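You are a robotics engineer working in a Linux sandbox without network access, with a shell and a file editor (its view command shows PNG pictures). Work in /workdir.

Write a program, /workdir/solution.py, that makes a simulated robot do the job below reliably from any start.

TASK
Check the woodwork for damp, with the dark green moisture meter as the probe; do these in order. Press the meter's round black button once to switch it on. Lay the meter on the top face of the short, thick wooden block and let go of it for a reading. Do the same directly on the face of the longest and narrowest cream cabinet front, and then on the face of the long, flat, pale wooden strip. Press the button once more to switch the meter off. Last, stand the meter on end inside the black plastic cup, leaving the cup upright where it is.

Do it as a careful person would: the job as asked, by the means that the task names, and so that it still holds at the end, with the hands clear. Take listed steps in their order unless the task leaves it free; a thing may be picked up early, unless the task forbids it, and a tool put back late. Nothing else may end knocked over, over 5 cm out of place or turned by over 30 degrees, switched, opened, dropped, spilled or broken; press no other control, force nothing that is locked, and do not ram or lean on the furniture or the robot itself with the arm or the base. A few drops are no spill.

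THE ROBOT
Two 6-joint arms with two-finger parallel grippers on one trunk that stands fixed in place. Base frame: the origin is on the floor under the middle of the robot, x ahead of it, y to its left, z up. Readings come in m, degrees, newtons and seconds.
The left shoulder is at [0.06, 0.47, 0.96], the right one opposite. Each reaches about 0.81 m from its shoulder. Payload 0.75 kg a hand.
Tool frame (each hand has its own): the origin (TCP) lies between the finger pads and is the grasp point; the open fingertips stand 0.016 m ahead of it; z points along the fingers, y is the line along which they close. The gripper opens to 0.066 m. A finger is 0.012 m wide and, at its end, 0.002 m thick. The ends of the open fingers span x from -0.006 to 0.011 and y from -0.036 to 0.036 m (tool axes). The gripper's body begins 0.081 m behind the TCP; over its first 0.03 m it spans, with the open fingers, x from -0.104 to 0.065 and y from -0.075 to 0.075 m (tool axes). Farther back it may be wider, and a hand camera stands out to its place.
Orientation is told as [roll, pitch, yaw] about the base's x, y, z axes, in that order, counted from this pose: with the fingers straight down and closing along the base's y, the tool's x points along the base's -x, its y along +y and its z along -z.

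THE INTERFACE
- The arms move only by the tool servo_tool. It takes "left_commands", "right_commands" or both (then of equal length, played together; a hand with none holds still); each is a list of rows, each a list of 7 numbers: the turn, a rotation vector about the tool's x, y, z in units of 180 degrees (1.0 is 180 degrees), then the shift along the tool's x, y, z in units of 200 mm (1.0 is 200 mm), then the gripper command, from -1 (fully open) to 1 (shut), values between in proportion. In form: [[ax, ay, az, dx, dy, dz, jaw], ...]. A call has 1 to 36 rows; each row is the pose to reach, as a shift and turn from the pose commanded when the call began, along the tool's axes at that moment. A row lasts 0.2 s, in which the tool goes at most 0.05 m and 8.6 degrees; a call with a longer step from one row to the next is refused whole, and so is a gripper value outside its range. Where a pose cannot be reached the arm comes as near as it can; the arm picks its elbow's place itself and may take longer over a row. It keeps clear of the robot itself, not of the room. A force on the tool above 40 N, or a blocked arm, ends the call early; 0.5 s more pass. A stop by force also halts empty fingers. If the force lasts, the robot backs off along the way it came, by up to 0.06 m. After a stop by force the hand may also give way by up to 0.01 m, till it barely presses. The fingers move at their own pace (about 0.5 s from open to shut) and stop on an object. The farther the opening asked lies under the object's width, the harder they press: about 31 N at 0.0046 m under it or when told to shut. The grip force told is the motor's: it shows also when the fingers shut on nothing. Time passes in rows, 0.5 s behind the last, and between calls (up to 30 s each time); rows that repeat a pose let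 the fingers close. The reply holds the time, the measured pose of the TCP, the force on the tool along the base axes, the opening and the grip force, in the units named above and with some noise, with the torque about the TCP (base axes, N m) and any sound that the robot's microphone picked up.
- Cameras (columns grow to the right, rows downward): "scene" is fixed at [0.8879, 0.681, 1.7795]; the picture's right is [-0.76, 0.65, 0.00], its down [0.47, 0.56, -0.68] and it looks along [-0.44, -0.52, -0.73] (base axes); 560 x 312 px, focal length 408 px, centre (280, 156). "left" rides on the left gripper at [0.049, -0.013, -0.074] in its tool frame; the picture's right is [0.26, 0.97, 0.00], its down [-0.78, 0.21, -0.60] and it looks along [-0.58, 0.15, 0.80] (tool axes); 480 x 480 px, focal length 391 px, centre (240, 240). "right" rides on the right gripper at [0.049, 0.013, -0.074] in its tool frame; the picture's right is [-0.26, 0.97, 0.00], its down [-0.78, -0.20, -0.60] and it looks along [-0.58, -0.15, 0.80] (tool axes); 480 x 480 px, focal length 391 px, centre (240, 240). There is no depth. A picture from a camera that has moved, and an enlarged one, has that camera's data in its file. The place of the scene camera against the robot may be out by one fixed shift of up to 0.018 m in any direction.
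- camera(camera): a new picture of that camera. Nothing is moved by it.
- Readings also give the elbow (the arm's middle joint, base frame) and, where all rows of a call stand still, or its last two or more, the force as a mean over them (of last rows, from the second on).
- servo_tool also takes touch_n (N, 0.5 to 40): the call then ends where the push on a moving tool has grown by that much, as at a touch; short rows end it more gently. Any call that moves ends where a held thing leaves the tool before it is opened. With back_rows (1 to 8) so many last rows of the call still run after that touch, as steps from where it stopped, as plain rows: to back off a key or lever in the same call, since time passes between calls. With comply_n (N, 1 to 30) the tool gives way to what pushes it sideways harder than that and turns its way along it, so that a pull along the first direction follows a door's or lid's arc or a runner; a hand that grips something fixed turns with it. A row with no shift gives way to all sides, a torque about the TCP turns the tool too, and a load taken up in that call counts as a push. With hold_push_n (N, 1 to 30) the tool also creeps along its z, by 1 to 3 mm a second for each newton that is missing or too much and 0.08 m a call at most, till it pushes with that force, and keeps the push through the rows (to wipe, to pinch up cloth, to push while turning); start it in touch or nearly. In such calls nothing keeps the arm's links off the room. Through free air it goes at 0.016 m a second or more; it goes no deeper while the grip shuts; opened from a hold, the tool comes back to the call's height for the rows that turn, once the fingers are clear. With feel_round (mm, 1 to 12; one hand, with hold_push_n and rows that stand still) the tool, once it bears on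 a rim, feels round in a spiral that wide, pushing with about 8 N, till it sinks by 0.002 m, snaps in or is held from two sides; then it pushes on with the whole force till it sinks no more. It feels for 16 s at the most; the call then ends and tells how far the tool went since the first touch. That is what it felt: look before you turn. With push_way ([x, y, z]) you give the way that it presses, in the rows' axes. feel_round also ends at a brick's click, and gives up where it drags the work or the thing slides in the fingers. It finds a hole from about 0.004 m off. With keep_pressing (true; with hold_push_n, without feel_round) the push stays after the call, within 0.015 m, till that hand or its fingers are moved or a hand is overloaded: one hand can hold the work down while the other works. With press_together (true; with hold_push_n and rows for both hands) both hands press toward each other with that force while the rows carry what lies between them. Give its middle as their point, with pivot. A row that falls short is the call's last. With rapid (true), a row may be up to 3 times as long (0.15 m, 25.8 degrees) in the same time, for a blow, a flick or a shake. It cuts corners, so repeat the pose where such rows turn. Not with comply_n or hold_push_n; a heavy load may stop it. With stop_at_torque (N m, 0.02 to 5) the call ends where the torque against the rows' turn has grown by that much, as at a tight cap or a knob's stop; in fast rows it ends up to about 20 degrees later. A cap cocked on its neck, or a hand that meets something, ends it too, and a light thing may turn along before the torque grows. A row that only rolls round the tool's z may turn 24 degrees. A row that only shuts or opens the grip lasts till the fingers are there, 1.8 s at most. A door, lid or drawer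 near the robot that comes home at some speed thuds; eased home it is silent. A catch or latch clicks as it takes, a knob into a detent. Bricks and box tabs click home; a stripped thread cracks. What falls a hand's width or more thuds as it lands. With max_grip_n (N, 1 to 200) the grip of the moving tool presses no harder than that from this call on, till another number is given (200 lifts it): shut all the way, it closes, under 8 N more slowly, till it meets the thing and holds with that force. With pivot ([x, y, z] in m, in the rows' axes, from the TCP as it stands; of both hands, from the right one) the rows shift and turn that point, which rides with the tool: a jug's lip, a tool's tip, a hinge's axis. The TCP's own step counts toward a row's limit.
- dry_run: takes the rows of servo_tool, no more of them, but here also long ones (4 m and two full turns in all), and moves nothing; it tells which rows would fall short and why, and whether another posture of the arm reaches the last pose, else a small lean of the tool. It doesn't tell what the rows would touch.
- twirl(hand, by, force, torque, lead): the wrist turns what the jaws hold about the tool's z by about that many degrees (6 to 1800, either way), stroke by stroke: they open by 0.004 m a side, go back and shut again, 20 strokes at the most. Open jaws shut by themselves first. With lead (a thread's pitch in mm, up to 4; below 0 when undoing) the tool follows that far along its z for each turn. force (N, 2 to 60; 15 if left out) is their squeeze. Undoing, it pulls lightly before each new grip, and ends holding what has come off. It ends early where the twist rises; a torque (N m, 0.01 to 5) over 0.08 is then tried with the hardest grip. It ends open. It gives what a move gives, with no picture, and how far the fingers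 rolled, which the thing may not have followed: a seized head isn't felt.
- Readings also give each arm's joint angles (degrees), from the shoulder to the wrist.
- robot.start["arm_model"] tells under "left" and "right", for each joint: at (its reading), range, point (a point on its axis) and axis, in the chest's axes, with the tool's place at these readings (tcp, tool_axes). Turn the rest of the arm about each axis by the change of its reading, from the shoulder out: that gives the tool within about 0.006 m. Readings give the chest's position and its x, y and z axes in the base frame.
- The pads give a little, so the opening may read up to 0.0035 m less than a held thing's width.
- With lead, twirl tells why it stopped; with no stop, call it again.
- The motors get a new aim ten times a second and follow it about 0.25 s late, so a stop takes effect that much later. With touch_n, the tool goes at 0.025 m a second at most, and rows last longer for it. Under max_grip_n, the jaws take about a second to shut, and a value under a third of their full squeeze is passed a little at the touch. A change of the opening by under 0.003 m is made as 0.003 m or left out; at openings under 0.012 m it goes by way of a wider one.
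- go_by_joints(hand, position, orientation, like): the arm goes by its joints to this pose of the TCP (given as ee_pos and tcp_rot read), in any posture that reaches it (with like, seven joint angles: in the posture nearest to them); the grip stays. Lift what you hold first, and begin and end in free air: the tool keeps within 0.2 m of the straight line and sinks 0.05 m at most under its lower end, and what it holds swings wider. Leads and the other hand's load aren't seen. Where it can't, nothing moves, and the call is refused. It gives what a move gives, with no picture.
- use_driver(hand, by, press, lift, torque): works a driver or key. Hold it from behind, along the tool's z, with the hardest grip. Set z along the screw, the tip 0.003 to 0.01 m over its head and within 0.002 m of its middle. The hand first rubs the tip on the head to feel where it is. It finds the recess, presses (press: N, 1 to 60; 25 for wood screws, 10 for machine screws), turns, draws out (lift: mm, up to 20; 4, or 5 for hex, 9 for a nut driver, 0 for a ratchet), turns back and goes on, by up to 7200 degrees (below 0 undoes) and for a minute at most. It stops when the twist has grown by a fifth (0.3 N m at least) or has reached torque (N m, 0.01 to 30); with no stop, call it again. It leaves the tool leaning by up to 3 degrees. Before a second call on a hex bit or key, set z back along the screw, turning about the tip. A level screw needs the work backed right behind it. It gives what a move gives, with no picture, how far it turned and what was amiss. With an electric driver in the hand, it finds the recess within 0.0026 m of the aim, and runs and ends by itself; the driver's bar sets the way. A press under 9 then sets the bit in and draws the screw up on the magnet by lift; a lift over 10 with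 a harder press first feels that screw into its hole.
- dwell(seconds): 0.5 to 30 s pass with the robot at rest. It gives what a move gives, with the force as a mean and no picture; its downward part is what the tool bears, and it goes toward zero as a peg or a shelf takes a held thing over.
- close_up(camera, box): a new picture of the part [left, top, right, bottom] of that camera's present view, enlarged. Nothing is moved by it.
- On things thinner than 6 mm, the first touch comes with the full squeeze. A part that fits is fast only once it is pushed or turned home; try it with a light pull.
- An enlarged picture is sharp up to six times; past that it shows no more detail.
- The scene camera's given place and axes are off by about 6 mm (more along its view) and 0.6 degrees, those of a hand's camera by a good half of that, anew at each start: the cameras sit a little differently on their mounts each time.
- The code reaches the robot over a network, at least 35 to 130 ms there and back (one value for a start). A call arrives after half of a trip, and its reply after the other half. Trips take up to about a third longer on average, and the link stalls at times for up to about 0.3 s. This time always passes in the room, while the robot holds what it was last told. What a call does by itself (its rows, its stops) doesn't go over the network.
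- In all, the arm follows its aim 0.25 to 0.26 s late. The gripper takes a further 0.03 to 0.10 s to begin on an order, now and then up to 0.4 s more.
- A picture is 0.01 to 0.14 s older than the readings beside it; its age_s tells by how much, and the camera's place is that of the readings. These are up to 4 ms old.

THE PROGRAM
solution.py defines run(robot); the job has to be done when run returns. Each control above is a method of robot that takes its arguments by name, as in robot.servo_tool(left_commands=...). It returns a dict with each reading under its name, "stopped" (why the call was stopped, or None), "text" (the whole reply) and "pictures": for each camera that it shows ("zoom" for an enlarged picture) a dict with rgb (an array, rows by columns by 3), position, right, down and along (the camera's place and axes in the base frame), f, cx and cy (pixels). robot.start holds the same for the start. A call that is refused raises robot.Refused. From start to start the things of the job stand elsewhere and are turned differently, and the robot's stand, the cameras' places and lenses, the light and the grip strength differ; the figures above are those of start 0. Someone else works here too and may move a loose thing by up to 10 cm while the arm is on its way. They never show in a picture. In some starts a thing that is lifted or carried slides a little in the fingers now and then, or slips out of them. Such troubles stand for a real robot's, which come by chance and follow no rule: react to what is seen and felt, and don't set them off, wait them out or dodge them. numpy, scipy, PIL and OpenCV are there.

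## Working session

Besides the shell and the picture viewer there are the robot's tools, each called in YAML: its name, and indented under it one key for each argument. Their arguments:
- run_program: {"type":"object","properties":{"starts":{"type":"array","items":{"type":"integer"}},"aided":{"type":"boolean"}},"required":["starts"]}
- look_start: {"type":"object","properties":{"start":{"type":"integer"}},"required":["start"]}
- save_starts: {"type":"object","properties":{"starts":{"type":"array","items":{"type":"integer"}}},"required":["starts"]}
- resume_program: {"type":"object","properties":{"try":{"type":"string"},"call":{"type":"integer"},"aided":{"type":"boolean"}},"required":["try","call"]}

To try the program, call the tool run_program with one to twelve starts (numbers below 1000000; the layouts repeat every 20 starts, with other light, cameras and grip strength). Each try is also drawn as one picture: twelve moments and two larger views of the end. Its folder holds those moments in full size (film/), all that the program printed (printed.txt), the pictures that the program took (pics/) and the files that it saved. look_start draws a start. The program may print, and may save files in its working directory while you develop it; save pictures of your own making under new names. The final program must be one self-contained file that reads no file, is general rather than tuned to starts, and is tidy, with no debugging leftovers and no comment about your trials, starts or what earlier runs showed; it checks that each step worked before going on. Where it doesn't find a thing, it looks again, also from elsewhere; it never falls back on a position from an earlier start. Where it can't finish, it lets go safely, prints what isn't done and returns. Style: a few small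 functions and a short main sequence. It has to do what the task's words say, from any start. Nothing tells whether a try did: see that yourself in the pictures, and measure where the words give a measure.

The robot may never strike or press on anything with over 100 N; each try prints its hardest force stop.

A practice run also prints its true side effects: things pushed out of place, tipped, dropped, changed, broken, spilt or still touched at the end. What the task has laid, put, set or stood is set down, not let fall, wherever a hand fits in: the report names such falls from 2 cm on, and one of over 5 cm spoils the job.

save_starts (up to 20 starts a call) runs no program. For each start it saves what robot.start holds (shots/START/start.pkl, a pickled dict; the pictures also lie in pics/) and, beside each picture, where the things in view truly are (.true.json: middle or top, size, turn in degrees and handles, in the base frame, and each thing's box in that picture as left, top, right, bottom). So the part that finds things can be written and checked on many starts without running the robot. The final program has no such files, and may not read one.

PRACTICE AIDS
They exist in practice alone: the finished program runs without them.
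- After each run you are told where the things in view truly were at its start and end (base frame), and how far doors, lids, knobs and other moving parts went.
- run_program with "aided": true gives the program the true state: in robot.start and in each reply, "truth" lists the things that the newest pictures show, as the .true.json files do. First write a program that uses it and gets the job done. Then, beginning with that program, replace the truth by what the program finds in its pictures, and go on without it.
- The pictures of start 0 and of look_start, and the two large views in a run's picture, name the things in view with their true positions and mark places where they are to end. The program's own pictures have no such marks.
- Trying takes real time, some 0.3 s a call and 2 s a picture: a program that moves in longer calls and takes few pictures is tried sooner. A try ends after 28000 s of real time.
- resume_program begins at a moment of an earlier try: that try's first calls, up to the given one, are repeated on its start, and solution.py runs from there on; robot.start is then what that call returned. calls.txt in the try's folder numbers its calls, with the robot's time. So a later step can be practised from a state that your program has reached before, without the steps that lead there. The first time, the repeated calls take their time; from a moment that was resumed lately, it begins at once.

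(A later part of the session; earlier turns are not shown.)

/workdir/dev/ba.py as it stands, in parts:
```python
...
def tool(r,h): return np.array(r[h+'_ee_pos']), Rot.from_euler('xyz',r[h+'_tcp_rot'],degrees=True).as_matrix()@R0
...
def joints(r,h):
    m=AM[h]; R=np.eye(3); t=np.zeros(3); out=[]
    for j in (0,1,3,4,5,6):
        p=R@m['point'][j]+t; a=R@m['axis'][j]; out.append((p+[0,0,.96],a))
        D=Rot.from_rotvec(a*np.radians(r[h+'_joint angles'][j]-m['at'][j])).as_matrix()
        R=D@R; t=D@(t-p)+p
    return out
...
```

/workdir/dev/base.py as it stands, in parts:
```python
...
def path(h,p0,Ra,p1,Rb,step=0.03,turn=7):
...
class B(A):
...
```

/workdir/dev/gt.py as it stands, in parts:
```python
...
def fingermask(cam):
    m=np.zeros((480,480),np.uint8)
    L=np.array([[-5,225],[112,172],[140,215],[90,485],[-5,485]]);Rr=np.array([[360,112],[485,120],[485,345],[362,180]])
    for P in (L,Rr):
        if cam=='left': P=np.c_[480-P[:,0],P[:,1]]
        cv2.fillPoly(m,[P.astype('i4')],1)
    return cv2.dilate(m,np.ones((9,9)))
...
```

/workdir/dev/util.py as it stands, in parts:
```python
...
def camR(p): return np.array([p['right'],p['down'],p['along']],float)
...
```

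```bash
cd /workdir; cat dev/util.py dev/mont.py dev/gt.py dev/ba.py dev/em.py; cat dev/G.json; cat dev/tab.py
```

```text
import numpy as np,cv2,json,pickle
from scipy.spatial.transform import Rotation as Rot
def camR(p): return np.array([p['right'],p['down'],p['along']],float)
def proj(p,X):
    c=(np.asarray(X)-np.array(p['position']))@camR(p).T
    return np.stack([p['cx']+p['f']*c[...,0]/c[...,2],p['cy']+p['f']*c[...,1]/c[...,2]],-1),c[...,2]
def corners(t):
    s=np.array(t['size'])/2; R=Rot.from_euler('z',t['yaw'],degrees=True).as_matrix()
    return np.array([[i,j,k] for i in(-1,1) for j in(-1,1) for k in(-1,1)])*s@R.T+t['centre']
def line3(im,p,a,b,col):
    X=np.linspace(a,b,30); uv,z=proj(p,X)
    for i in range(29):
        if z[i]>.02 and z[i+1]>.02 and np.abs(uv[i:i+2]).max()<5000: cv2.line(im,tuple(np.round((uv[i]-.5)*8).astype(int)),tuple(np.round((uv[i+1]-.5)*8).astype(int)),col,1,cv2.LINE_AA,3)
def overlay(p,truth):
    im=cv2.cvtColor(p['rgb'],cv2.COLOR_RGB2BGR).copy()
    for t in truth:
        if 'size' not in t: continue
        if 'cup' in t['name']:
            a=np.linspace(0,2*np.pi,25); X=np.c_[.042*np.cos(a)+t['centre'][0],.042*np.sin(a)+t['centre'][1],a*0+t['foot_top_z'][1]]
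            for i in range(24): line3(im,p,X[i],X[i+1],(0,255,0))
            continue
        C=corners(t)
        for i,j in ((1,3),(3,7),(7,5),(5,1),(0,1),(2,3),(4,5),(6,7)): line3(im,p,C[i],C[j],(0,0,255))
    return im
def ortho(p,z,x0,x1,y0,y1,res=0.001):
    xs=np.arange(x1,x0,-res); ys=np.arange(y1,y0,-res)
    X=np.stack(np.broadcast_arrays(xs[:,None],ys[None,:],z),-1)
    uv,d=proj(p,X); uv[d<0]=-100
    return cv2.remap(p['rgb'],(uv[...,0]-.5).astype('f4'),(uv[...,1]-.5).astype('f4'),cv2.INTER_CUBIC)
import cv2,numpy as np,sys
def mont(files,cols,out,scale=1.0,labels=None):
    ims=[cv2.imread(f) if isinstance(f,str) else f for f in files]
    ims=[cv2.resize(i,None,fx=scale,fy=scale,interpolation=cv2.INTER_AREA if scale<1 else cv2.INTER_CUBIC) for i in ims]
    h=max(i.shape[0] for i in ims);w=max(i.shape[1] for i in ims)
    rows=(len(ims)+cols-1)//cols
    M=np.zeros((rows*h,cols*w,3),np.uint8)
    for k,i in enumerate(ims):
        if labels: cv2.putText(i,str(labels[k]),(4,18),0,0.6,(0,255,255),2)
        M[k//cols*h:k//cols*h+i.shape[0],k%cols*w:k%cols*w+i.shape[1]]=i
    cv2.imwrite(out,M)
if __name__=='__main__':
    mont([f'shots/{s}/pics/000_scene.png' for s in range(10)],3,'dev/m0.png',labels=range(10))
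    mont([f'shots/{s}/pics/000_scene.png' for s in range(10,20)],3,'dev/m1.png',labels=range(10,20))
import sys; sys.path.insert(0,'dev')
from util import *
from scipy.optimize import least_squares
from scipy.ndimage import gaussian_filter
# static model, in the frame of layout 0
G=dict(nx=.405,ny=.228,na=88,nl=.775,nw=.24,fw=.064,fe=.064,sx=.418,sy=.08,sa=89,sl=.28,sw=.066,hx=.553,hy=-.485,ha=91,hl=.615,hw=.5,cx=.555,cy=-.129,cr=.041,g1=.064,g2=.064)
try: G.update(json.load(open('dev/G.json')))
except Exception: pass
def rect(x,y,a,l,w,z,sides=(0,1,2,3),n=None):
    R=Rot.from_euler('z',a,degrees=True).as_matrix()
    C=np.array([[l,w,0],[-l,w,0],[-l,-w,0],[l,-w,0]])/2@R.T+[x,y,z]
    P=[];T=[]
    for i in sides:
        A,B=C[i],C[(i+1)%4]; k=n[i%2]
        u=(np.arange(k)+.5)/k
        P.append(A+u[:,None]*(B-A)); T.append(np.tile((B-A)/np.linalg.norm(B-A),(k,1)))
    return np.vstack(P),np.vstack(T)
def circle(x,y,z,r,n):
    a=np.arange(n)*2*np.pi/n
    return np.c_[x+r*np.cos(a),y+r*np.sin(a),z+0*a],np.c_[-np.sin(a),np.cos(a),0*a]
def model(G,off,extra=()):
    g=type('g',(),G)
    L=[rect(g.nx,g.ny,g.na,g.nl,g.nw,.8575,n=(90,40)),rect(g.nx,g.ny,g.na,g.nl-2*g.fe,g.nw-2*g.fw,.8575,n=(60,15)),rect(g.sx,g.sy,g.sa,g.sl,g.sw,.8685,n=(50,16)),
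       rect(g.hx,g.hy,g.ha,g.hl,g.hw,.8575,n=(70,70)),circle(g.cx,g.cy,.9335,g.cr,50)]
    P=np.vstack([l[0] for l in L])+off; T=np.vstack([l[1] for l in L])
    for e in extra: P=np.vstack([P,e[0]]); T=np.vstack([T,e[1]])
    return P,T
def extras(truth):
    E=[]
    for t in truth:
        if 'block' in t['name']: E.append(rect(*t['centre'][:2],t['yaw'],.12,.05,.8955,n=(20,10)))
    return E
def moved(p,x):
    """camera turned by x[:3] (base axes) about its own place and shifted by x[3:]"""
    q=dict(p); R=Rot.from_rotvec(x[:3]).as_matrix()
    for k in('right','down','along'): q[k]=R@p[k]
    q['position']=p['position']+x[3:]
    return q
def fingermask(cam):
    m=np.zeros((480,480),np.uint8)
    L=np.array([[-5,225],[112,172],[140,215],[90,485],[-5,485]]);Rr=np.array([[360,112],[485,120],[485,345],[362,180]])
    for P in (L,Rr):
        if cam=='left': P=np.c_[480-P[:,0],P[:,1]]
        cv2.fillPoly(m,[P.astype('i4')],1)
    return cv2.dilate(m,np.ones((9,9)))
def feat(p,s):
    im=np.sqrt(p['rgb'].astype('f4')+4)
    return cv2.GaussianBlur(im,(0,0),s)
def normals(p,P,T):
    uv,z=proj(p,P); u2,_=proj(p,P+T*1e-4); d=u2-uv; d/=np.linalg.norm(d,axis=1,keepdims=True)+1e-12
    h,w=p['rgb'].shape[:2]
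    ok=(z>.03)&(uv[:,0]>3)&(uv[:,0]<w-3)&(uv[:,1]>3)&(uv[:,1]<h-3)
    return uv,np.c_[-d[:,1],d[:,0]],ok
def samp(im,uv): return cv2.remap(im,(uv[...,0]-.5).astype('f4'),(uv[...,1]-.5).astype('f4'),cv2.INTER_LINEAR,borderMode=cv2.BORDER_REPLICATE)
def search(im,mask,p,P,T,rng):
    uv,n,ok=normals(p,P,T)
    if mask is not None: ok&=samp(mask,uv[None])[0]==0
    idx=np.where(ok)[0]; uv=uv[idx]; n=n[idx]
    s=np.arange(-rng-1,rng+1.01,.5); t=np.c_[n[:,1],-n[:,0]]
    v=sum(samp(im,uv[:,None]+s[None,:,None]*n[:,None]+k*t[:,None]) for k in(-2,0,2))/3
    g=np.linalg.norm(v[:,2:]-v[:,:-2],axis=2); s=s[1:-1]
    pk=(g[:,1:-1]>=g[:,2:])&(g[:,1:-1]>=g[:,:-2])
    sc=np.minimum(g[:,1:-1],1.)*pk*np.exp(-.5*(s[1:-1]/rng)**2*2)
    j=sc.argmax(1)+1; r=np.arange(len(j))
    a,b,c=g[r,j-1],g[r,j],g[r,j+1]
    d=s[j]+.5*np.clip(.5*(a-c)/(a-2*b+c-1e-9),-1,1)
    good=sc.max(1)>.1
    return idx[good],(uv+d[:,None]*n)[good],n[good]
def fitcam(p,cam,P,T,tcp=None):
    mask=fingermask(cam) if cam in('left','right') else None
    im=feat(p,2.5)
    gx=cv2.Sobel(im,-1,1,0)/8; gy=cv2.Sobel(im,-1,0,1)/8
    best=[]
    rs=np.radians(np.arange(-5,5.1,.5))
    for c in np.radians([-3,-1.5,0,1.5,3]):
        q=moved(p,np.r_[c*p['along'],0,0,0]); uv,n,ok=normals(q,P,T)
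        if mask is not None: ok&=samp(mask,uv[None])[0]==0
        for a in rs:
            q=[moved(p,np.r_[a*p['right']+b*p['down']+c*p['along'],0,0,0]) for b in rs]
            U=np.array([proj(k,P[ok])[0] for k in q])
            g=np.linalg.norm(samp(gx,U)*n[ok,0,None]+samp(gy,U)*n[ok,1,None],axis=2)
            sc=np.minimum(g,.25).mean(1)
            j=sc.argmax(); best.append((sc[j],np.r_[a*p['right']+rs[j]*p['down']+c*p['along'],0,0,0]))
    best.sort(key=lambda t:-t[0])
    im=feat(p,1.0); res=[]
    for _,x in best[:4]:
        for rng in (12,8,6,4,3,2.5):
            i,U,n=search(im,mask,moved(p,x),P,T,rng)
            f=lambda x:np.r_[((proj(moved(p,x),P[i])[0]-U)*n).sum(1),x[:3]/.1,x[3:]/.02]
            x=least_squares(f,x,loss='cauchy',f_scale=rng/4,x_scale=.01).x
        res.append((np.exp(-f(x)[:-6]**2).sum(),x,(i,U,n)))
    return max(res,key=lambda t:t[0])
def draw(p,P):
    im=cv2.cvtColor(p['rgb'],cv2.COLOR_RGB2BGR).copy(); uv,z=proj(p,P)
    for u in uv[(z>.03)&(np.abs(uv).max(1)<2000)]: cv2.circle(im,tuple(np.round((u-.5)*8).astype(int)),8,(0,0,255),-1,cv2.LINE_AA,3)
    return im
def offset(truth):
    c=next(t for t in truth if 'cup' in t['name'])['centre']
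    return np.r_[np.round((np.array(c[:2])-[.555,-.129])/.05)*.05,0]
if __name__=='__main__':
    from mont import mont
    out=[]
    for run in sys.argv[1:]:
        L=pickle.load(open(f'runs/{run}/log.pkl','rb')); ims=[]
        for r in L[1:]:
            cam=list(r['pictures'])[0]; p=r['pictures'][cam]
            P,T=model(G,offset(L[0]['truth']),extras(L[0]['truth']))
            s,x,m=fitcam(p,cam,P,T)
            out.append(dict(run=run,r=r,x=x,cam=cam,truth=L[0]['truth'],s=s))
            print(run,round(s),len(m[0]),np.degrees(x[:3]).round(2),(x[3:]*1000).round(1),r[cam+'_joint angles'])
            ims.append(draw(moved(p,x),P))
        mont(ims,4,f'dev/o_{run}.png',labels=range(len(ims)))
    pickle.dump(out,open('dev/fits.pkl','wb'))
import sys; sys.path.insert(0,'dev')
from gt import *
import gt
R0=np.diag([-1.,1,-1])
def tool(r,h): return np.array(r[h+'_ee_pos']), Rot.from_euler('xyz',r[h+'_tcp_rot'],degrees=True).as_matrix()@R0
AM=pickle.load(open('shots/0/start.pkl','rb'))['arm_model']
def joints(r,h):
    m=AM[h]; R=np.eye(3); t=np.zeros(3); out=[]
    for j in (0,1,3,4,5,6):
        p=R@m['point'][j]+t; a=R@m['axis'][j]; out.append((p+[0,0,.96],a))
        D=Rot.from_rotvec(a*np.radians(r[h+'_joint angles'][j]-m['at'][j])).as_matrix()
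        R=D@R; t=D@(t-p)+p
    return out
if __name__=='__main__':
    F=pickle.load(open('dev/fits.pkl','rb'))
    keys=[k for k in G if k not in('g1','g2','sx','sy','sl','nl','hl','hw','nw')]
    g0=np.array([G[k] for k in keys],float); gs=np.array([1. if k[1]=='a' else .002 for k in keys])
    g=g0.copy()
    for it in range(4):
        Gc={**G,**dict(zip(keys,g))}
        M=[]
        for f in F:
            p=f['r']['pictures'][f['cam']]; P,T=model(Gc,offset(f['truth']),extras(f['truth']))
            M.append(search(feat(p,1.),fingermask(f['cam']),moved(p,f['x']),P,T,3))
        # Gauss-Newton on everything
        for k in range(4):
            Gc={**G,**dict(zip(keys,g))}
            n=len(F)*6+len(g); H=np.zeros((n,n)); b=np.zeros(n); tot=[]
            for a,(f,(i,U,nn)) in enumerate(zip(F,M)):
                p=f['r']['pictures'][f['cam']]; ex=extras(f['truth']); off=offset(f['truth'])
                res=lambda x,g:((proj(moved(p,x),model({**G,**dict(zip(keys,g))},off,ex)[0][i])[0]-U)*nn).sum(1)
                r=res(f['x'],g); w=1/(1+(r/.5)**2); tot.append(r)
                J=np.array([(res(f['x']+1e-5*e,g)-r)/1e-5 for e in np.eye(6)]+[(res(f['x'],g+1e-5*e)-r)/1e-5 for e in np.eye(len(g))]).T
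                ix=np.r_[a*6+np.arange(6),len(F)*6+np.arange(len(g))]
                H[np.ix_(ix,ix)]+=J.T@(J*w[:,None]); b[ix]-=J.T@(w*r)
                f['H']=J[:,:6].T@(J[:,:6]*w[:,None])
            ix=len(F)*6+np.arange(len(g)); H[ix,ix]+=10/gs**2; b[ix]-=10*(g-g0)/gs**2
            d=np.linalg.solve(H+1e-3*np.eye(n),b)
            for a,f in enumerate(F): f['x']=f['x']+d[a*6:a*6+6]
            g=g+d[ix]
        print(np.median(np.abs(np.concatenate(tot))),dict(zip(keys,g.round(4).tolist())))
    json.dump({**G,**dict(zip(keys,g))},open('dev/G.json','w'))
    pickle.dump(F,open('dev/fits2.pkl','wb'))
    for f in F:
        p=f['r']['pictures'][f['cam']]; tp,tR=tool(f['r'],f['cam']); x=f['x']
        dt=Rot.from_rotvec(x[:3]).apply(tp-p['position'])+p['position']+x[3:]-tp
        a=np.radians(f['r'][f['cam']+'_joint angles'][0]); Z=Rot.from_euler('z',-a).as_matrix()
        print(f['run'],'rot(arm)',np.degrees(Z@x[:3]).round(1),'tcp(arm)',(Z@dt*1000).round(1),'rot(tool)',np.degrees(tR.T@x[:3]).round(1),'tcp(tool)',(tR.T@dt*1000).round(1),np.round(f['r'][f['cam']+'_joint angles'])[[0,1,3,5,6]])
import sys; sys.path.insert(0,'dev')
from ba import *
F=pickle.load(open('dev/fits2.pkl','rb'))
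np.set_printoptions(linewidth=200,suppress=True)
def twist(a,pt,c): return np.r_[a,np.cross(a,c-pt)]
def basis(f,kind):
    h=f['cam']; r=f['r']; c=r['pictures'][h]['position']; tp,tR=tool(r,h); J=joints(r,h); B=[]
    if 'j' in kind: B+=[twist(a,p,c) for p,a in J]
    if 'k' in kind: B+=[twist(a,tp,c) for p,a in J]
    if 'w' in kind: B+=[twist(a,tp,c) for a in np.eye(3)]
    if 'W' in kind: B+=[np.r_[0,0,0,a] for a in np.eye(3)]
    if 'a' in kind: B+=[twist(a,tp,c) for a in (J[1][1],np.cross(J[1][1],[0,0,1]),np.array([0,0,1.]))]
    if 'A' in kind: B+=[np.r_[0,0,0,a] for a in (J[1][1],np.cross(J[1][1],[0,0,1]),np.array([0,0,1.]))]
    if 't' in kind: B+=[twist(a,c,c) for a in tR.T]
    if 'T' in kind: B+=[np.r_[0,0,0,a] for a in tR.T]
    if 'g' in kind:
        com=tp-0.11*tR[:,2]
        for p,a in J[1:5]: B.append(twist(a,p,c)*(np.cross(com-p,[0,0,-1])@a))
    return np.array(B).T
for kind in ('jtT','jtTg','jtTW','ktTW','ktTA','atTA','wtTW','jktTWg','at','atA','aA'):
    print('==',kind)
    for run in sorted(set(f['run'] for f in F)):
        S=[f for f in F if f['run']==run]; Bs=[basis(f,kind) for f in S]
        H=sum(B.T@f['H']@B for B,f in zip(Bs,S)); b=sum(B.T@f['H']@f['x'] for B,f in zip(Bs,S))
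        th=np.linalg.solve(H+np.eye(len(b))*30/.05**2,b)
        e=[B@th-f['x'] for B,f in zip(Bs,S)]
        rms=[np.sqrt(d@f['H']@d/f['s']) for d,f in zip(e,S)]
        print('  ',run,'px %.2f max %.2f'%(np.mean(rms),max(rms)),'rot',np.degrees(np.std(e,0)[:3]).round(2),(th*1000).round(0))
{"nx": 0.404505895691702, "ny": 0.22781160495889238, "na": 88.48387661027468, "nl": 0.775, "nw": 0.24, "fw": 0.06539008947401227, "fe": 0.06512157260005932, "sx": 0.418, "sy": 0.08, "sa": 88.83475013953786, "sl": 0.28, "sw": 0.0665981178840749, "hx": 0.5535752072231167, "hy": -0.4845559175728103, "ha": 90.57721346637832, "hl": 0.615, "hw": 0.5, "cx": 0.5549968580282435, "cy": -0.12727073886294435, "cr": 0.04066835017008001, "g1": 0.064, "g2": 0.064}import json,pickle,sys,glob,os
for s in sorted(int(os.path.basename(p)) for p in glob.glob('shots/*')):
    T={}
    for c in ('scene','right','left'):
        for t in json.load(open(f'shots/{s}/pics/000_{c}.true.json'))['things']:
            T.setdefault(t['name'],t)
    st=pickle.load(open(f'shots/{s}/start.pkl','rb'))
    print('==',s,st['left_ee_pos'],st['right_ee_pos'],st['chest position'],st['pictures']['scene']['position'],st['pictures']['scene']['f'],st['pictures']['left']['f'], st['arm_model']['left']['point'][1])
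    for n in sorted(T):
        t=T[n]
        print('   %-24s'%n,t['centre'],t.get('size'),t.get('yaw'),t.get('tilt'),t.get('foot_top_z'))
```

View /workdir/start0/pics/000_scene.png

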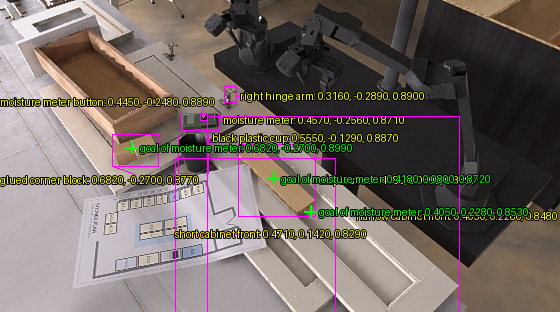

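View /workdir/dev/m0.png

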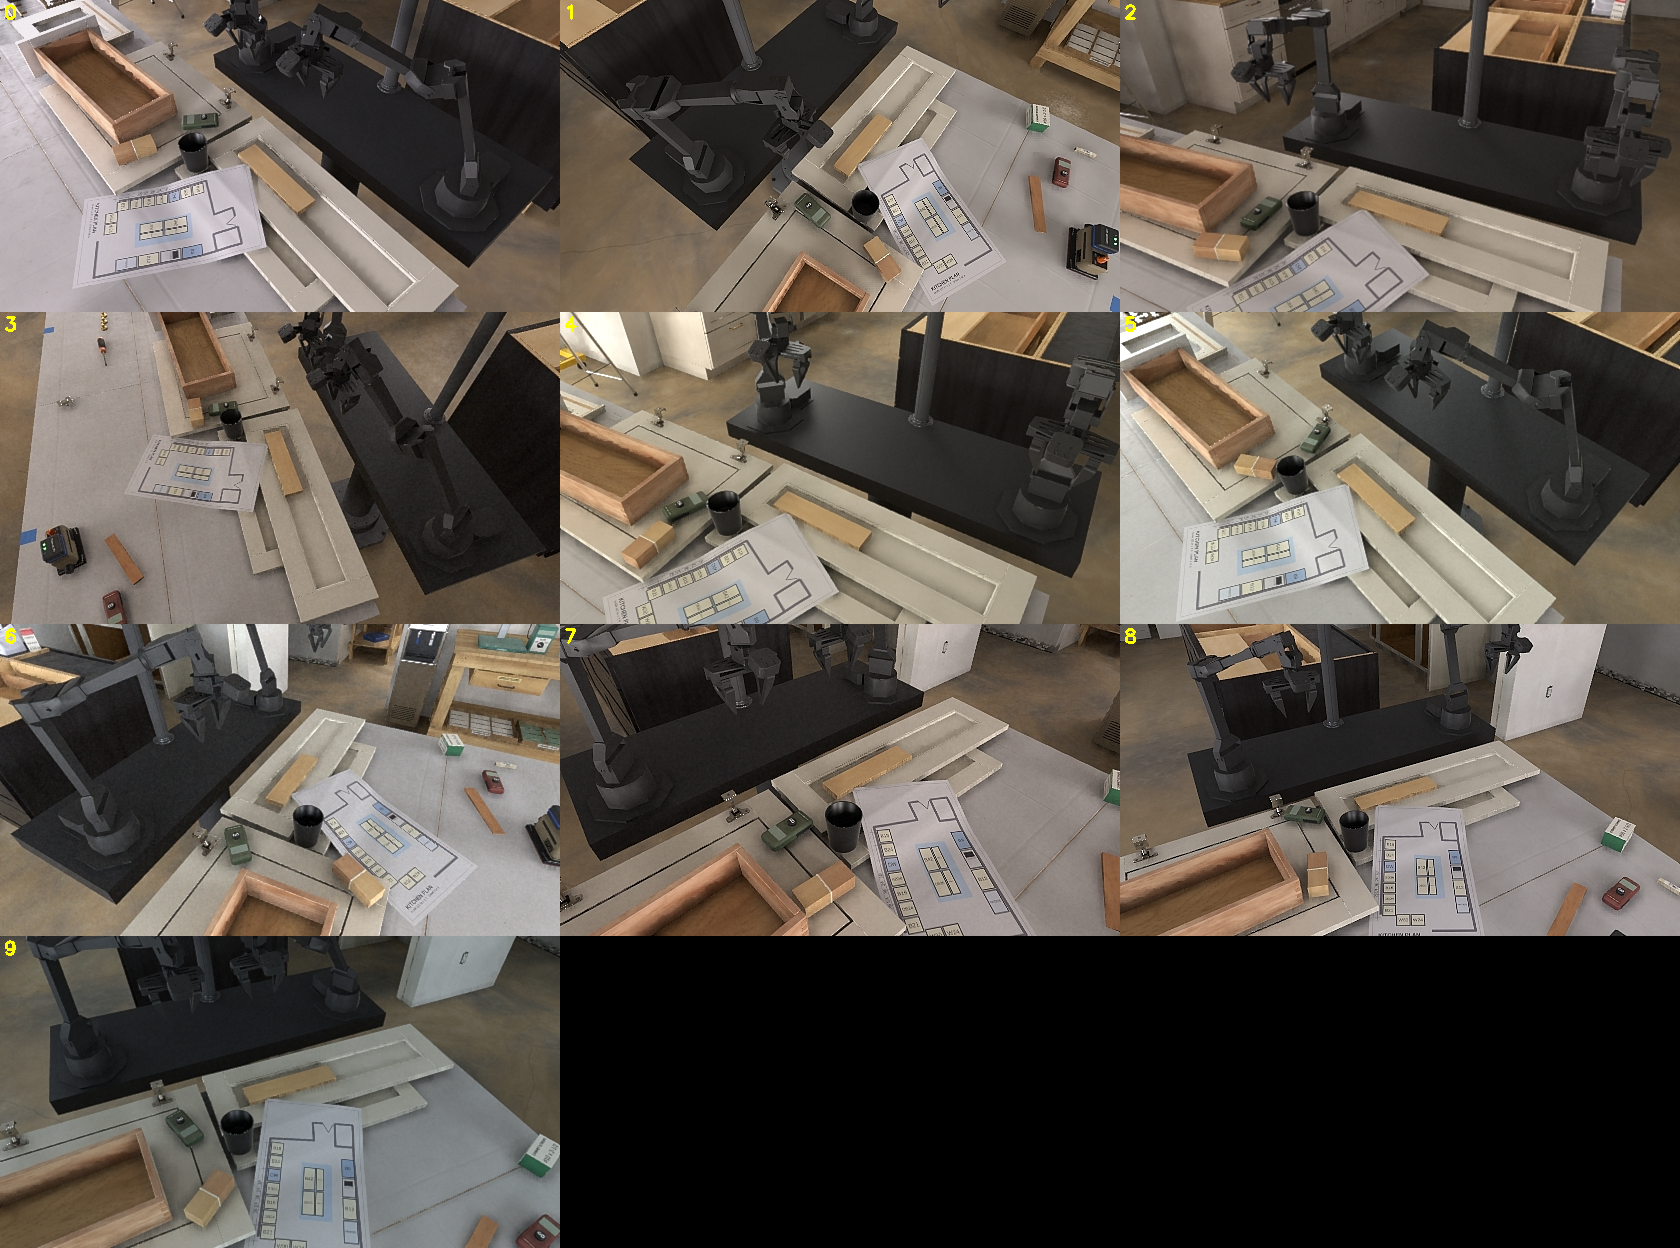

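View /workdir/dev/m1.png

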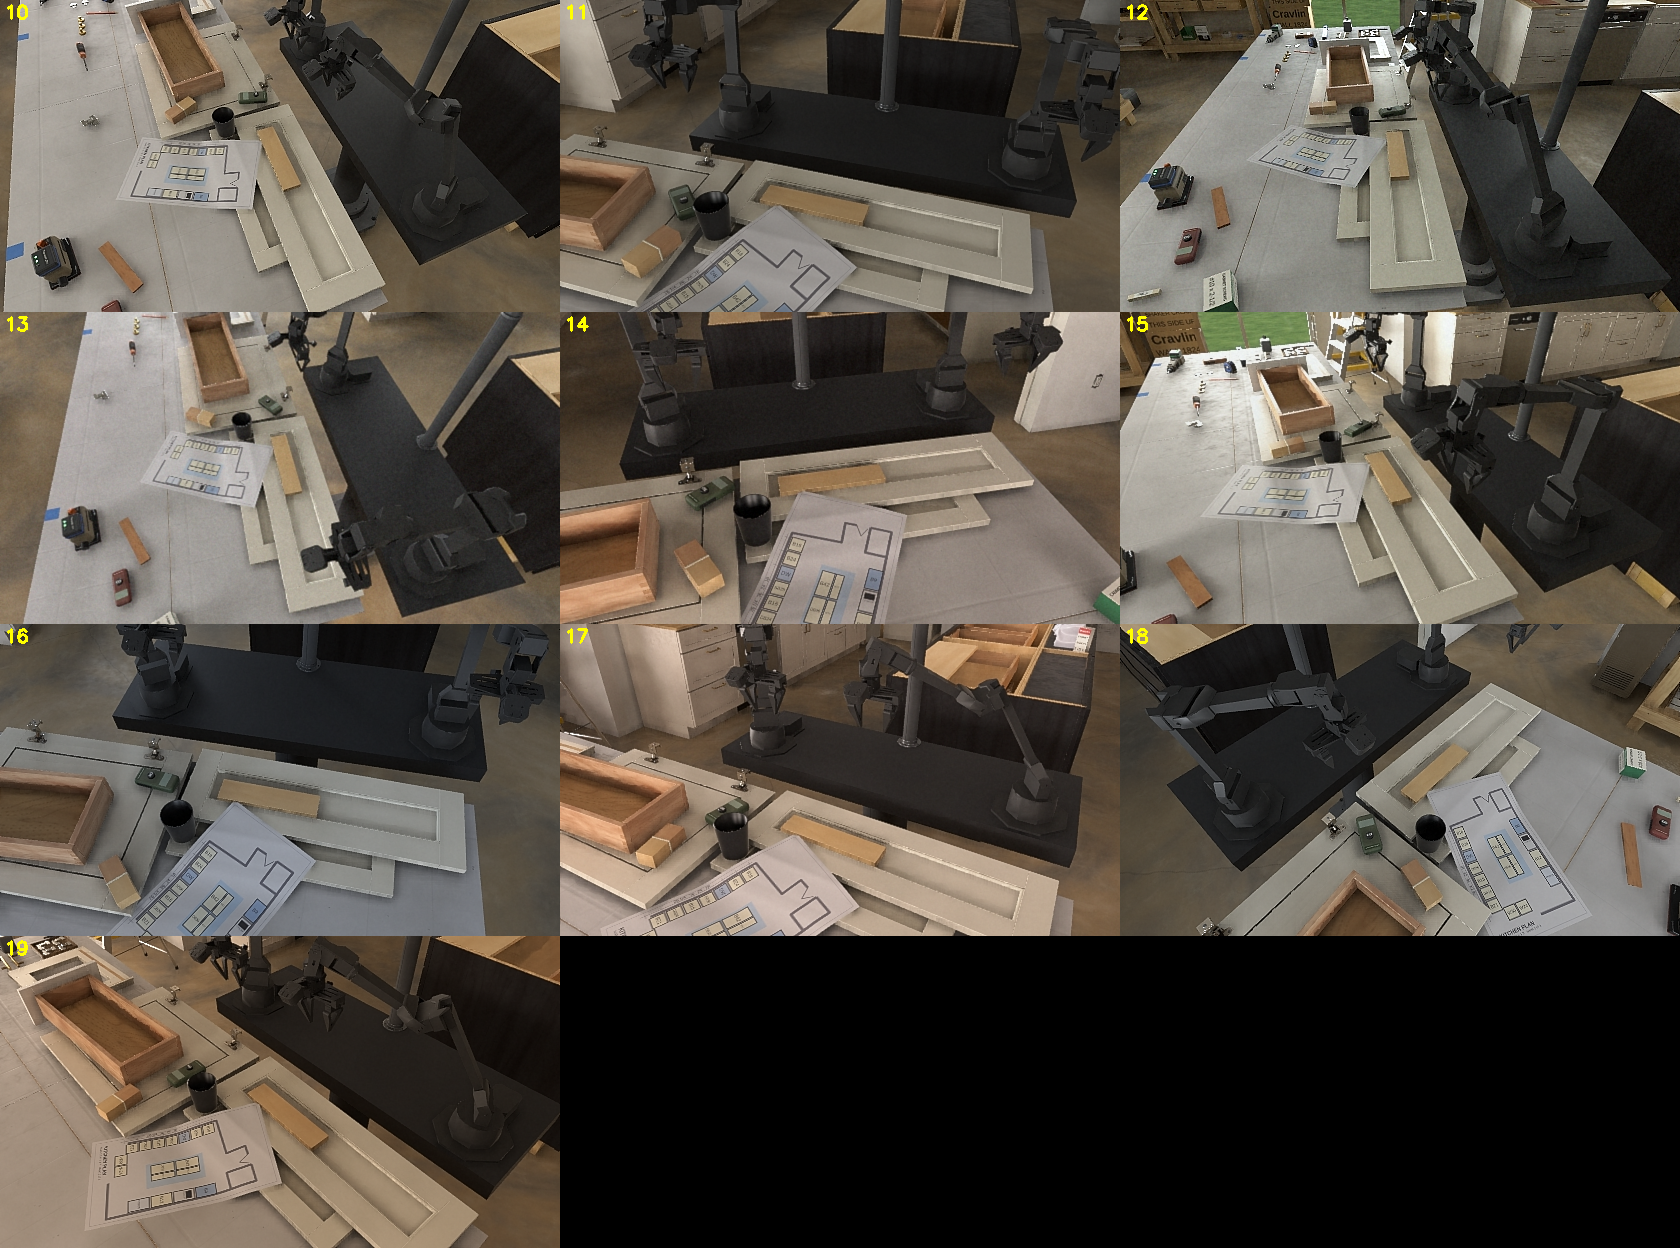

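View /workdir/dev/o_003_start0.png

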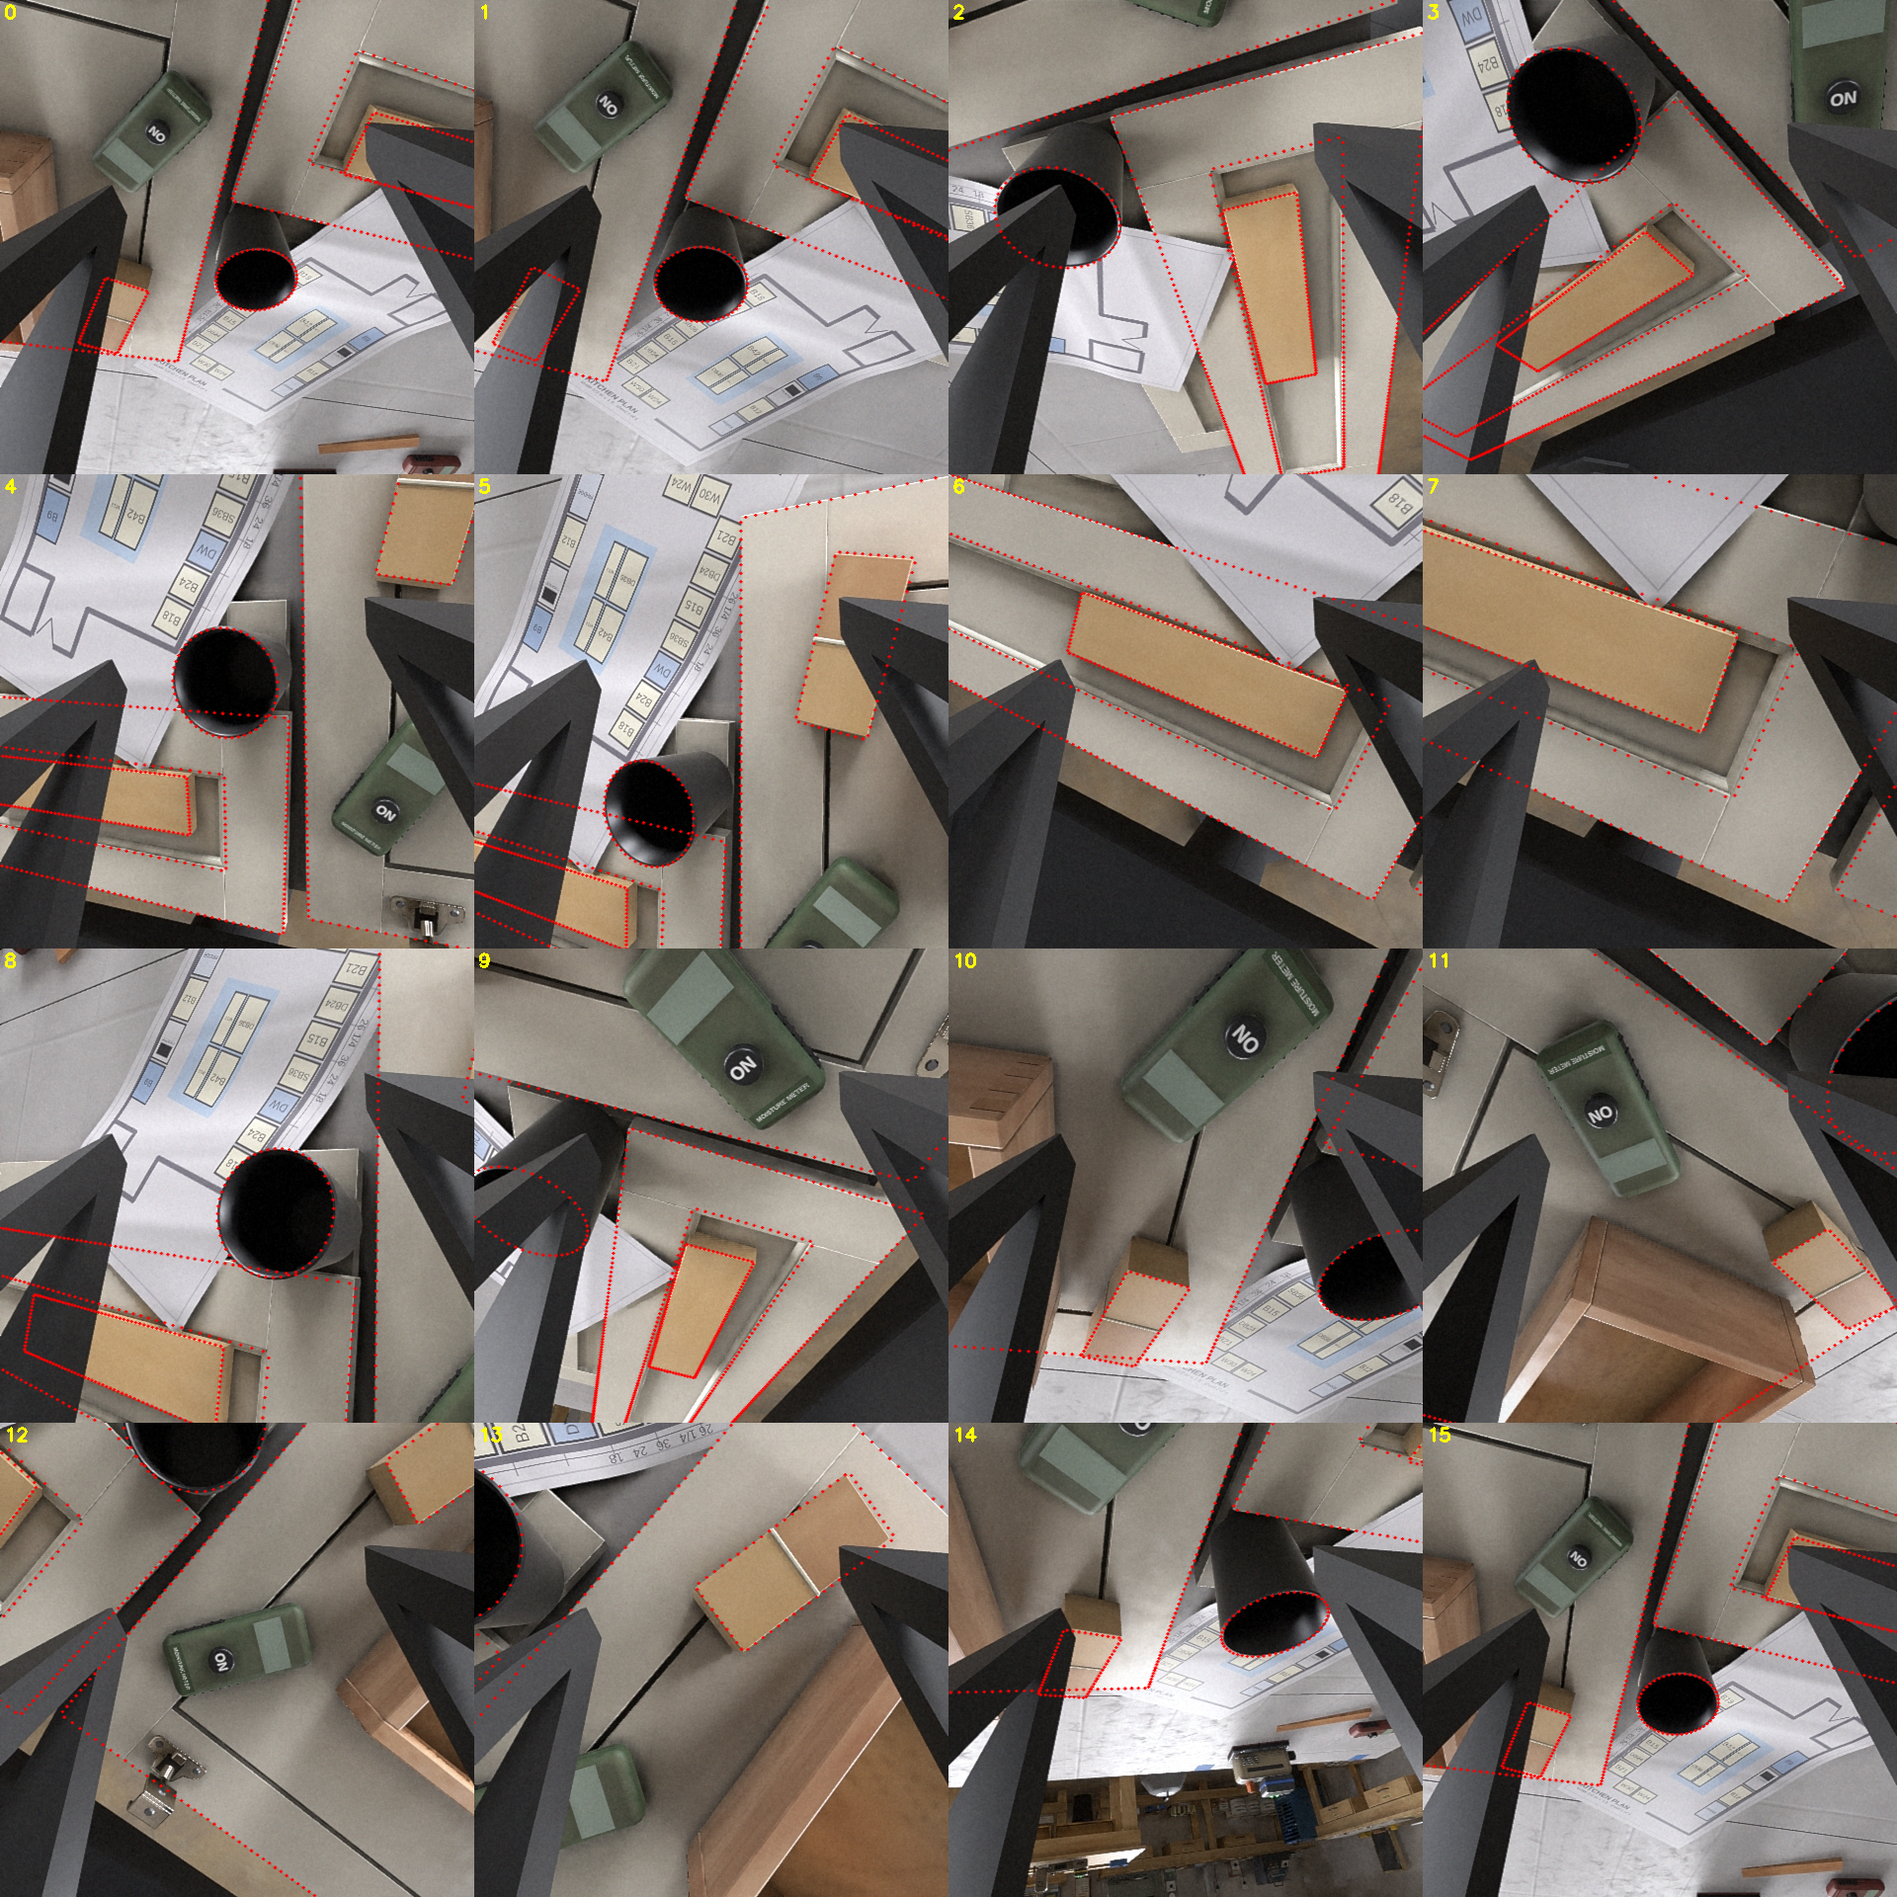

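```bash
cd /workdir; cat > dev/cal1.py <<'EOF'
import sys; sys.path.insert(0,'dev')
from ba import *
import time
np.set_printoptions(linewidth=200,suppress=True)
F=pickle.load(open('dev/fits2.pkl','rb'))
def twist(a,pt,c): return np.r_[a,np.cross(a,c-pt)]
def basis(f):
    h=f['cam']; r=f['r']; c=r['pictures'][h]['position']; tp,tR=tool(r,h); J=joints(r,h)
    return np.array([twist(a,p,c) for p,a in J]+[twist(a,c,c) for a in tR.T]+[np.r_[0,0,0,a] for a in tR.T]).T
SIG=np.r_[[.015]*3,[.03]*3,[.006]*3,[.004]*3]
sift=cv2.SIFT_create(contrastThreshold=.015)
def feats(f):
    p=f['r']['pictures'][f['cam']]
    g=cv2.cvtColor(p['rgb'],cv2.COLOR_RGB2GRAY)
    k,d=sift.detectAndCompute(g,1-cv2.dilate(fingermask(f['cam']),np.ones((21,21))))
    uv=np.array([x.pt for x in k])+.25
    rays=np.c_[(uv-[p['cx'],p['cy']])/p['f'],np.ones(len(uv))]@camR(p)
    return rays/np.linalg.norm(rays,axis=1,keepdims=True),np.sqrt(d/d.sum(1,keepdims=True))
def calib(S):
    Fe=[feats(f) for f in S]; B=[basis(f) for f in S]; C=[np.array(f['r']['pictures'][f['cam']]['position']) for f in S]
    M=[]
    for i in range(len(S)):
        for j in range(i):
            m=[(a.queryIdx,a.trainIdx) for a,b in cv2.BFMatcher().knnMatch(Fe[i][1],Fe[j][1],k=2) if a.distance<.75*b.distance]
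            if len(m): m=np.array(m); M.append((i,j,Fe[i][0][m[:,0]],Fe[j][0][m[:,1]]))
    def miss(th):
        X=[b@th for b in B]; R=[Rot.from_rotvec(x[:3]).as_matrix() for x in X]; out=[]
        for i,j,a,b in M:
            a=a@R[i].T; b=b@R[j].T; d=C[i]+X[i][3:]-C[j]-X[j][3:]
            na=np.cross(d,a); nb=np.cross(d,b)
            out.append(391*(na*b).sum(1)/np.sqrt((na**2).sum(1)+(nb**2).sum(1)))
        return np.concatenate(out)
    th=np.zeros(12)
    for sc in (8,4,2,1,.7):
        f=lambda t:np.r_[np.sign(e:=miss(t))*sc*np.sqrt(np.log1p((e/sc)**2)),t/SIG*max(sc,1.5)]
        res=least_squares(f,th,x_scale=SIG); th=res.x
    e=miss(th); cov=np.linalg.inv(res.jac.T@res.jac)
    return th,len(e),(np.abs(e)<1).sum(),np.sqrt(np.diag(cov))
for run in sorted(set(f['run'] for f in F)):
    S=[f for f in F if f['run']==run]; Bs=[basis(f) for f in S]
    H=sum(B.T@f['H']@B for B,f in zip(Bs,S)); b=sum(B.T@f['H']@f['x'] for B,f in zip(Bs,S))
    t0=np.linalg.solve(H+np.diag(10/SIG**2),b); print(run,'edge',(t0*1000).round(1))
    for sub in (range(16),(0,2,3,4,5,8),(0,2,4,8,10,15)):
        t=time.time(); th,n,ni,sd=calib([S[i] for i in sub])
        print('   sift',(th*1000).round(1),n,ni,round(time.time()-t,1)); 
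        d=th-t0; d[0]=0
        E=np.array([B@d for B in Bs]); print('      rot diff rms',np.degrees(np.sqrt((E[:,:3]**2).mean(0))).round(2),'pos',(np.sqrt((E[:,3:]**2).mean(0))*1000).round(1),'sd',(sd*1000).round(1))
EOF
python3 dev/cal1.py
```

```text
003_start0 edge [-13.4   3.4  -6.3  34.1  20.1  12.3   0.1   2.7   1.9   0.6  -0.8  -0.1]
   sift [-0.4  8.5  2.8 37.8 17.4 19.2 -1.5  4.9  1.  -0.4 -0.6 -0.9] 2936 1517 5.7
      rot diff rms [0.21 0.71 0.31] pos [1.  1.3 5. ] sd [9.8 4.9 1.3 0.5 1.2 4.  0.5 0.4 3.9 0.2 0.3 0.2]
   sift [ 0.1 11.  -4.4 41.5 12.7 25.4 -7.3 10.9  1.2 -3.  -2.5 -4.1] 653 280 1.2
      rot diff rms [0.52 0.61 0.71] pos [3.8 3.  2.1] sd [10.   7.5  4.8  2.   5.1  4.5  1.   0.8  3.9  0.6  0.5  1. ]
   sift [-0.4  5.9  0.6 37.6 19.1 19.  -1.7  3.6  0.8 -0.1 -0.6  0.2] 739 482 0.8
      rot diff rms [0.13 0.56 0.29] pos [0.6 0.9 3.9] sd [10.   8.   5.6  1.   3.2  4.5  1.5  1.6  3.9  0.6  0.5  1.3]
003_start20 edge [-13.4   3.7  -6.8  32.7  22.9  13.7  -1.9  -2.2   1.   -2.4  -2.5   4.9]
   sift [-2.4 16.4  0.7 34.4 14.6 19.2 -9.2  7.8  1.8 -5.2 -3.8  0.1] 3807 1733 7.3
      rot diff rms [0.45 0.83 0.46] pos [3.5 2.6 5.1] sd [9.6 4.9 1.4 0.4 1.2 3.9 0.5 0.4 3.9 0.2 0.2 0.2]
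   sift [  1.7  15.3 -19.2  37.5  26.4  28.3 -10.8  11.1   1.4  -7.6  -3.5  -1.8] 911 395 2.3
      rot diff rms [0.56 0.75 0.89] pos [5.2 3.9 4.2] sd [9.9 7.1 4.2 1.7 4.6 4.3 0.9 0.7 3.9 0.4 0.5 0.9]
   sift [-0.6  4.6 -8.2 35.6 16.9 21.4 -2.3 -0.   0.9 -1.5 -1.7  1.2] 860 516 1.4
      rot diff rms [0.45 0.19 0.39] pos [0.7 1.4 3.7] sd [10.   8.3  5.8  1.1  3.7  4.8  1.5  2.   3.9  0.9  0.7  1.8]
003_start9 edge [-10.6   1.3  -4.1  26.7  16.8 -65.3  -5.2  -7.5  -3.1   0.9  -5.4   1.6]
   sift [ -4.9   3.4  -4.3  24.3  15.3 -63.3 -10.3  -1.2  -2.   -0.9  -6.5  -1.5] 3732 1778 7.7
      rot diff rms [0.26 0.35 0.29] pos [2.3 1.2 1.8] sd [9.5 3.8 1.1 0.4 1.1 3.9 0.5 0.5 3.9 0.2 0.2 0.3]
   sift [ -0.9   5.6  -4.4  24.   11.3 -59.1 -10.1   2.3  -1.8  -2.7  -5.9  -2.3] 881 375 1.9
      rot diff rms [0.34 0.47 0.53] pos [3.5 2.6 1.8] sd [9.9 8.5 4.9 1.9 4.5 4.4 1.3 1.  3.9 0.4 0.5 0.8]
   sift [  1.    1.7  -4.3  25.1  14.4 -61.8  -7.4  -3.4  -1.9  -0.4  -5.3   0.1] 809 500 0.8
      rot diff rms [0.16 0.22 0.3 ] pos [1.3 1.1 1.1] sd [10.   7.8  6.2  1.1  3.7  4.7  1.5  1.8  3.9  0.7  0.5  1.3]
```

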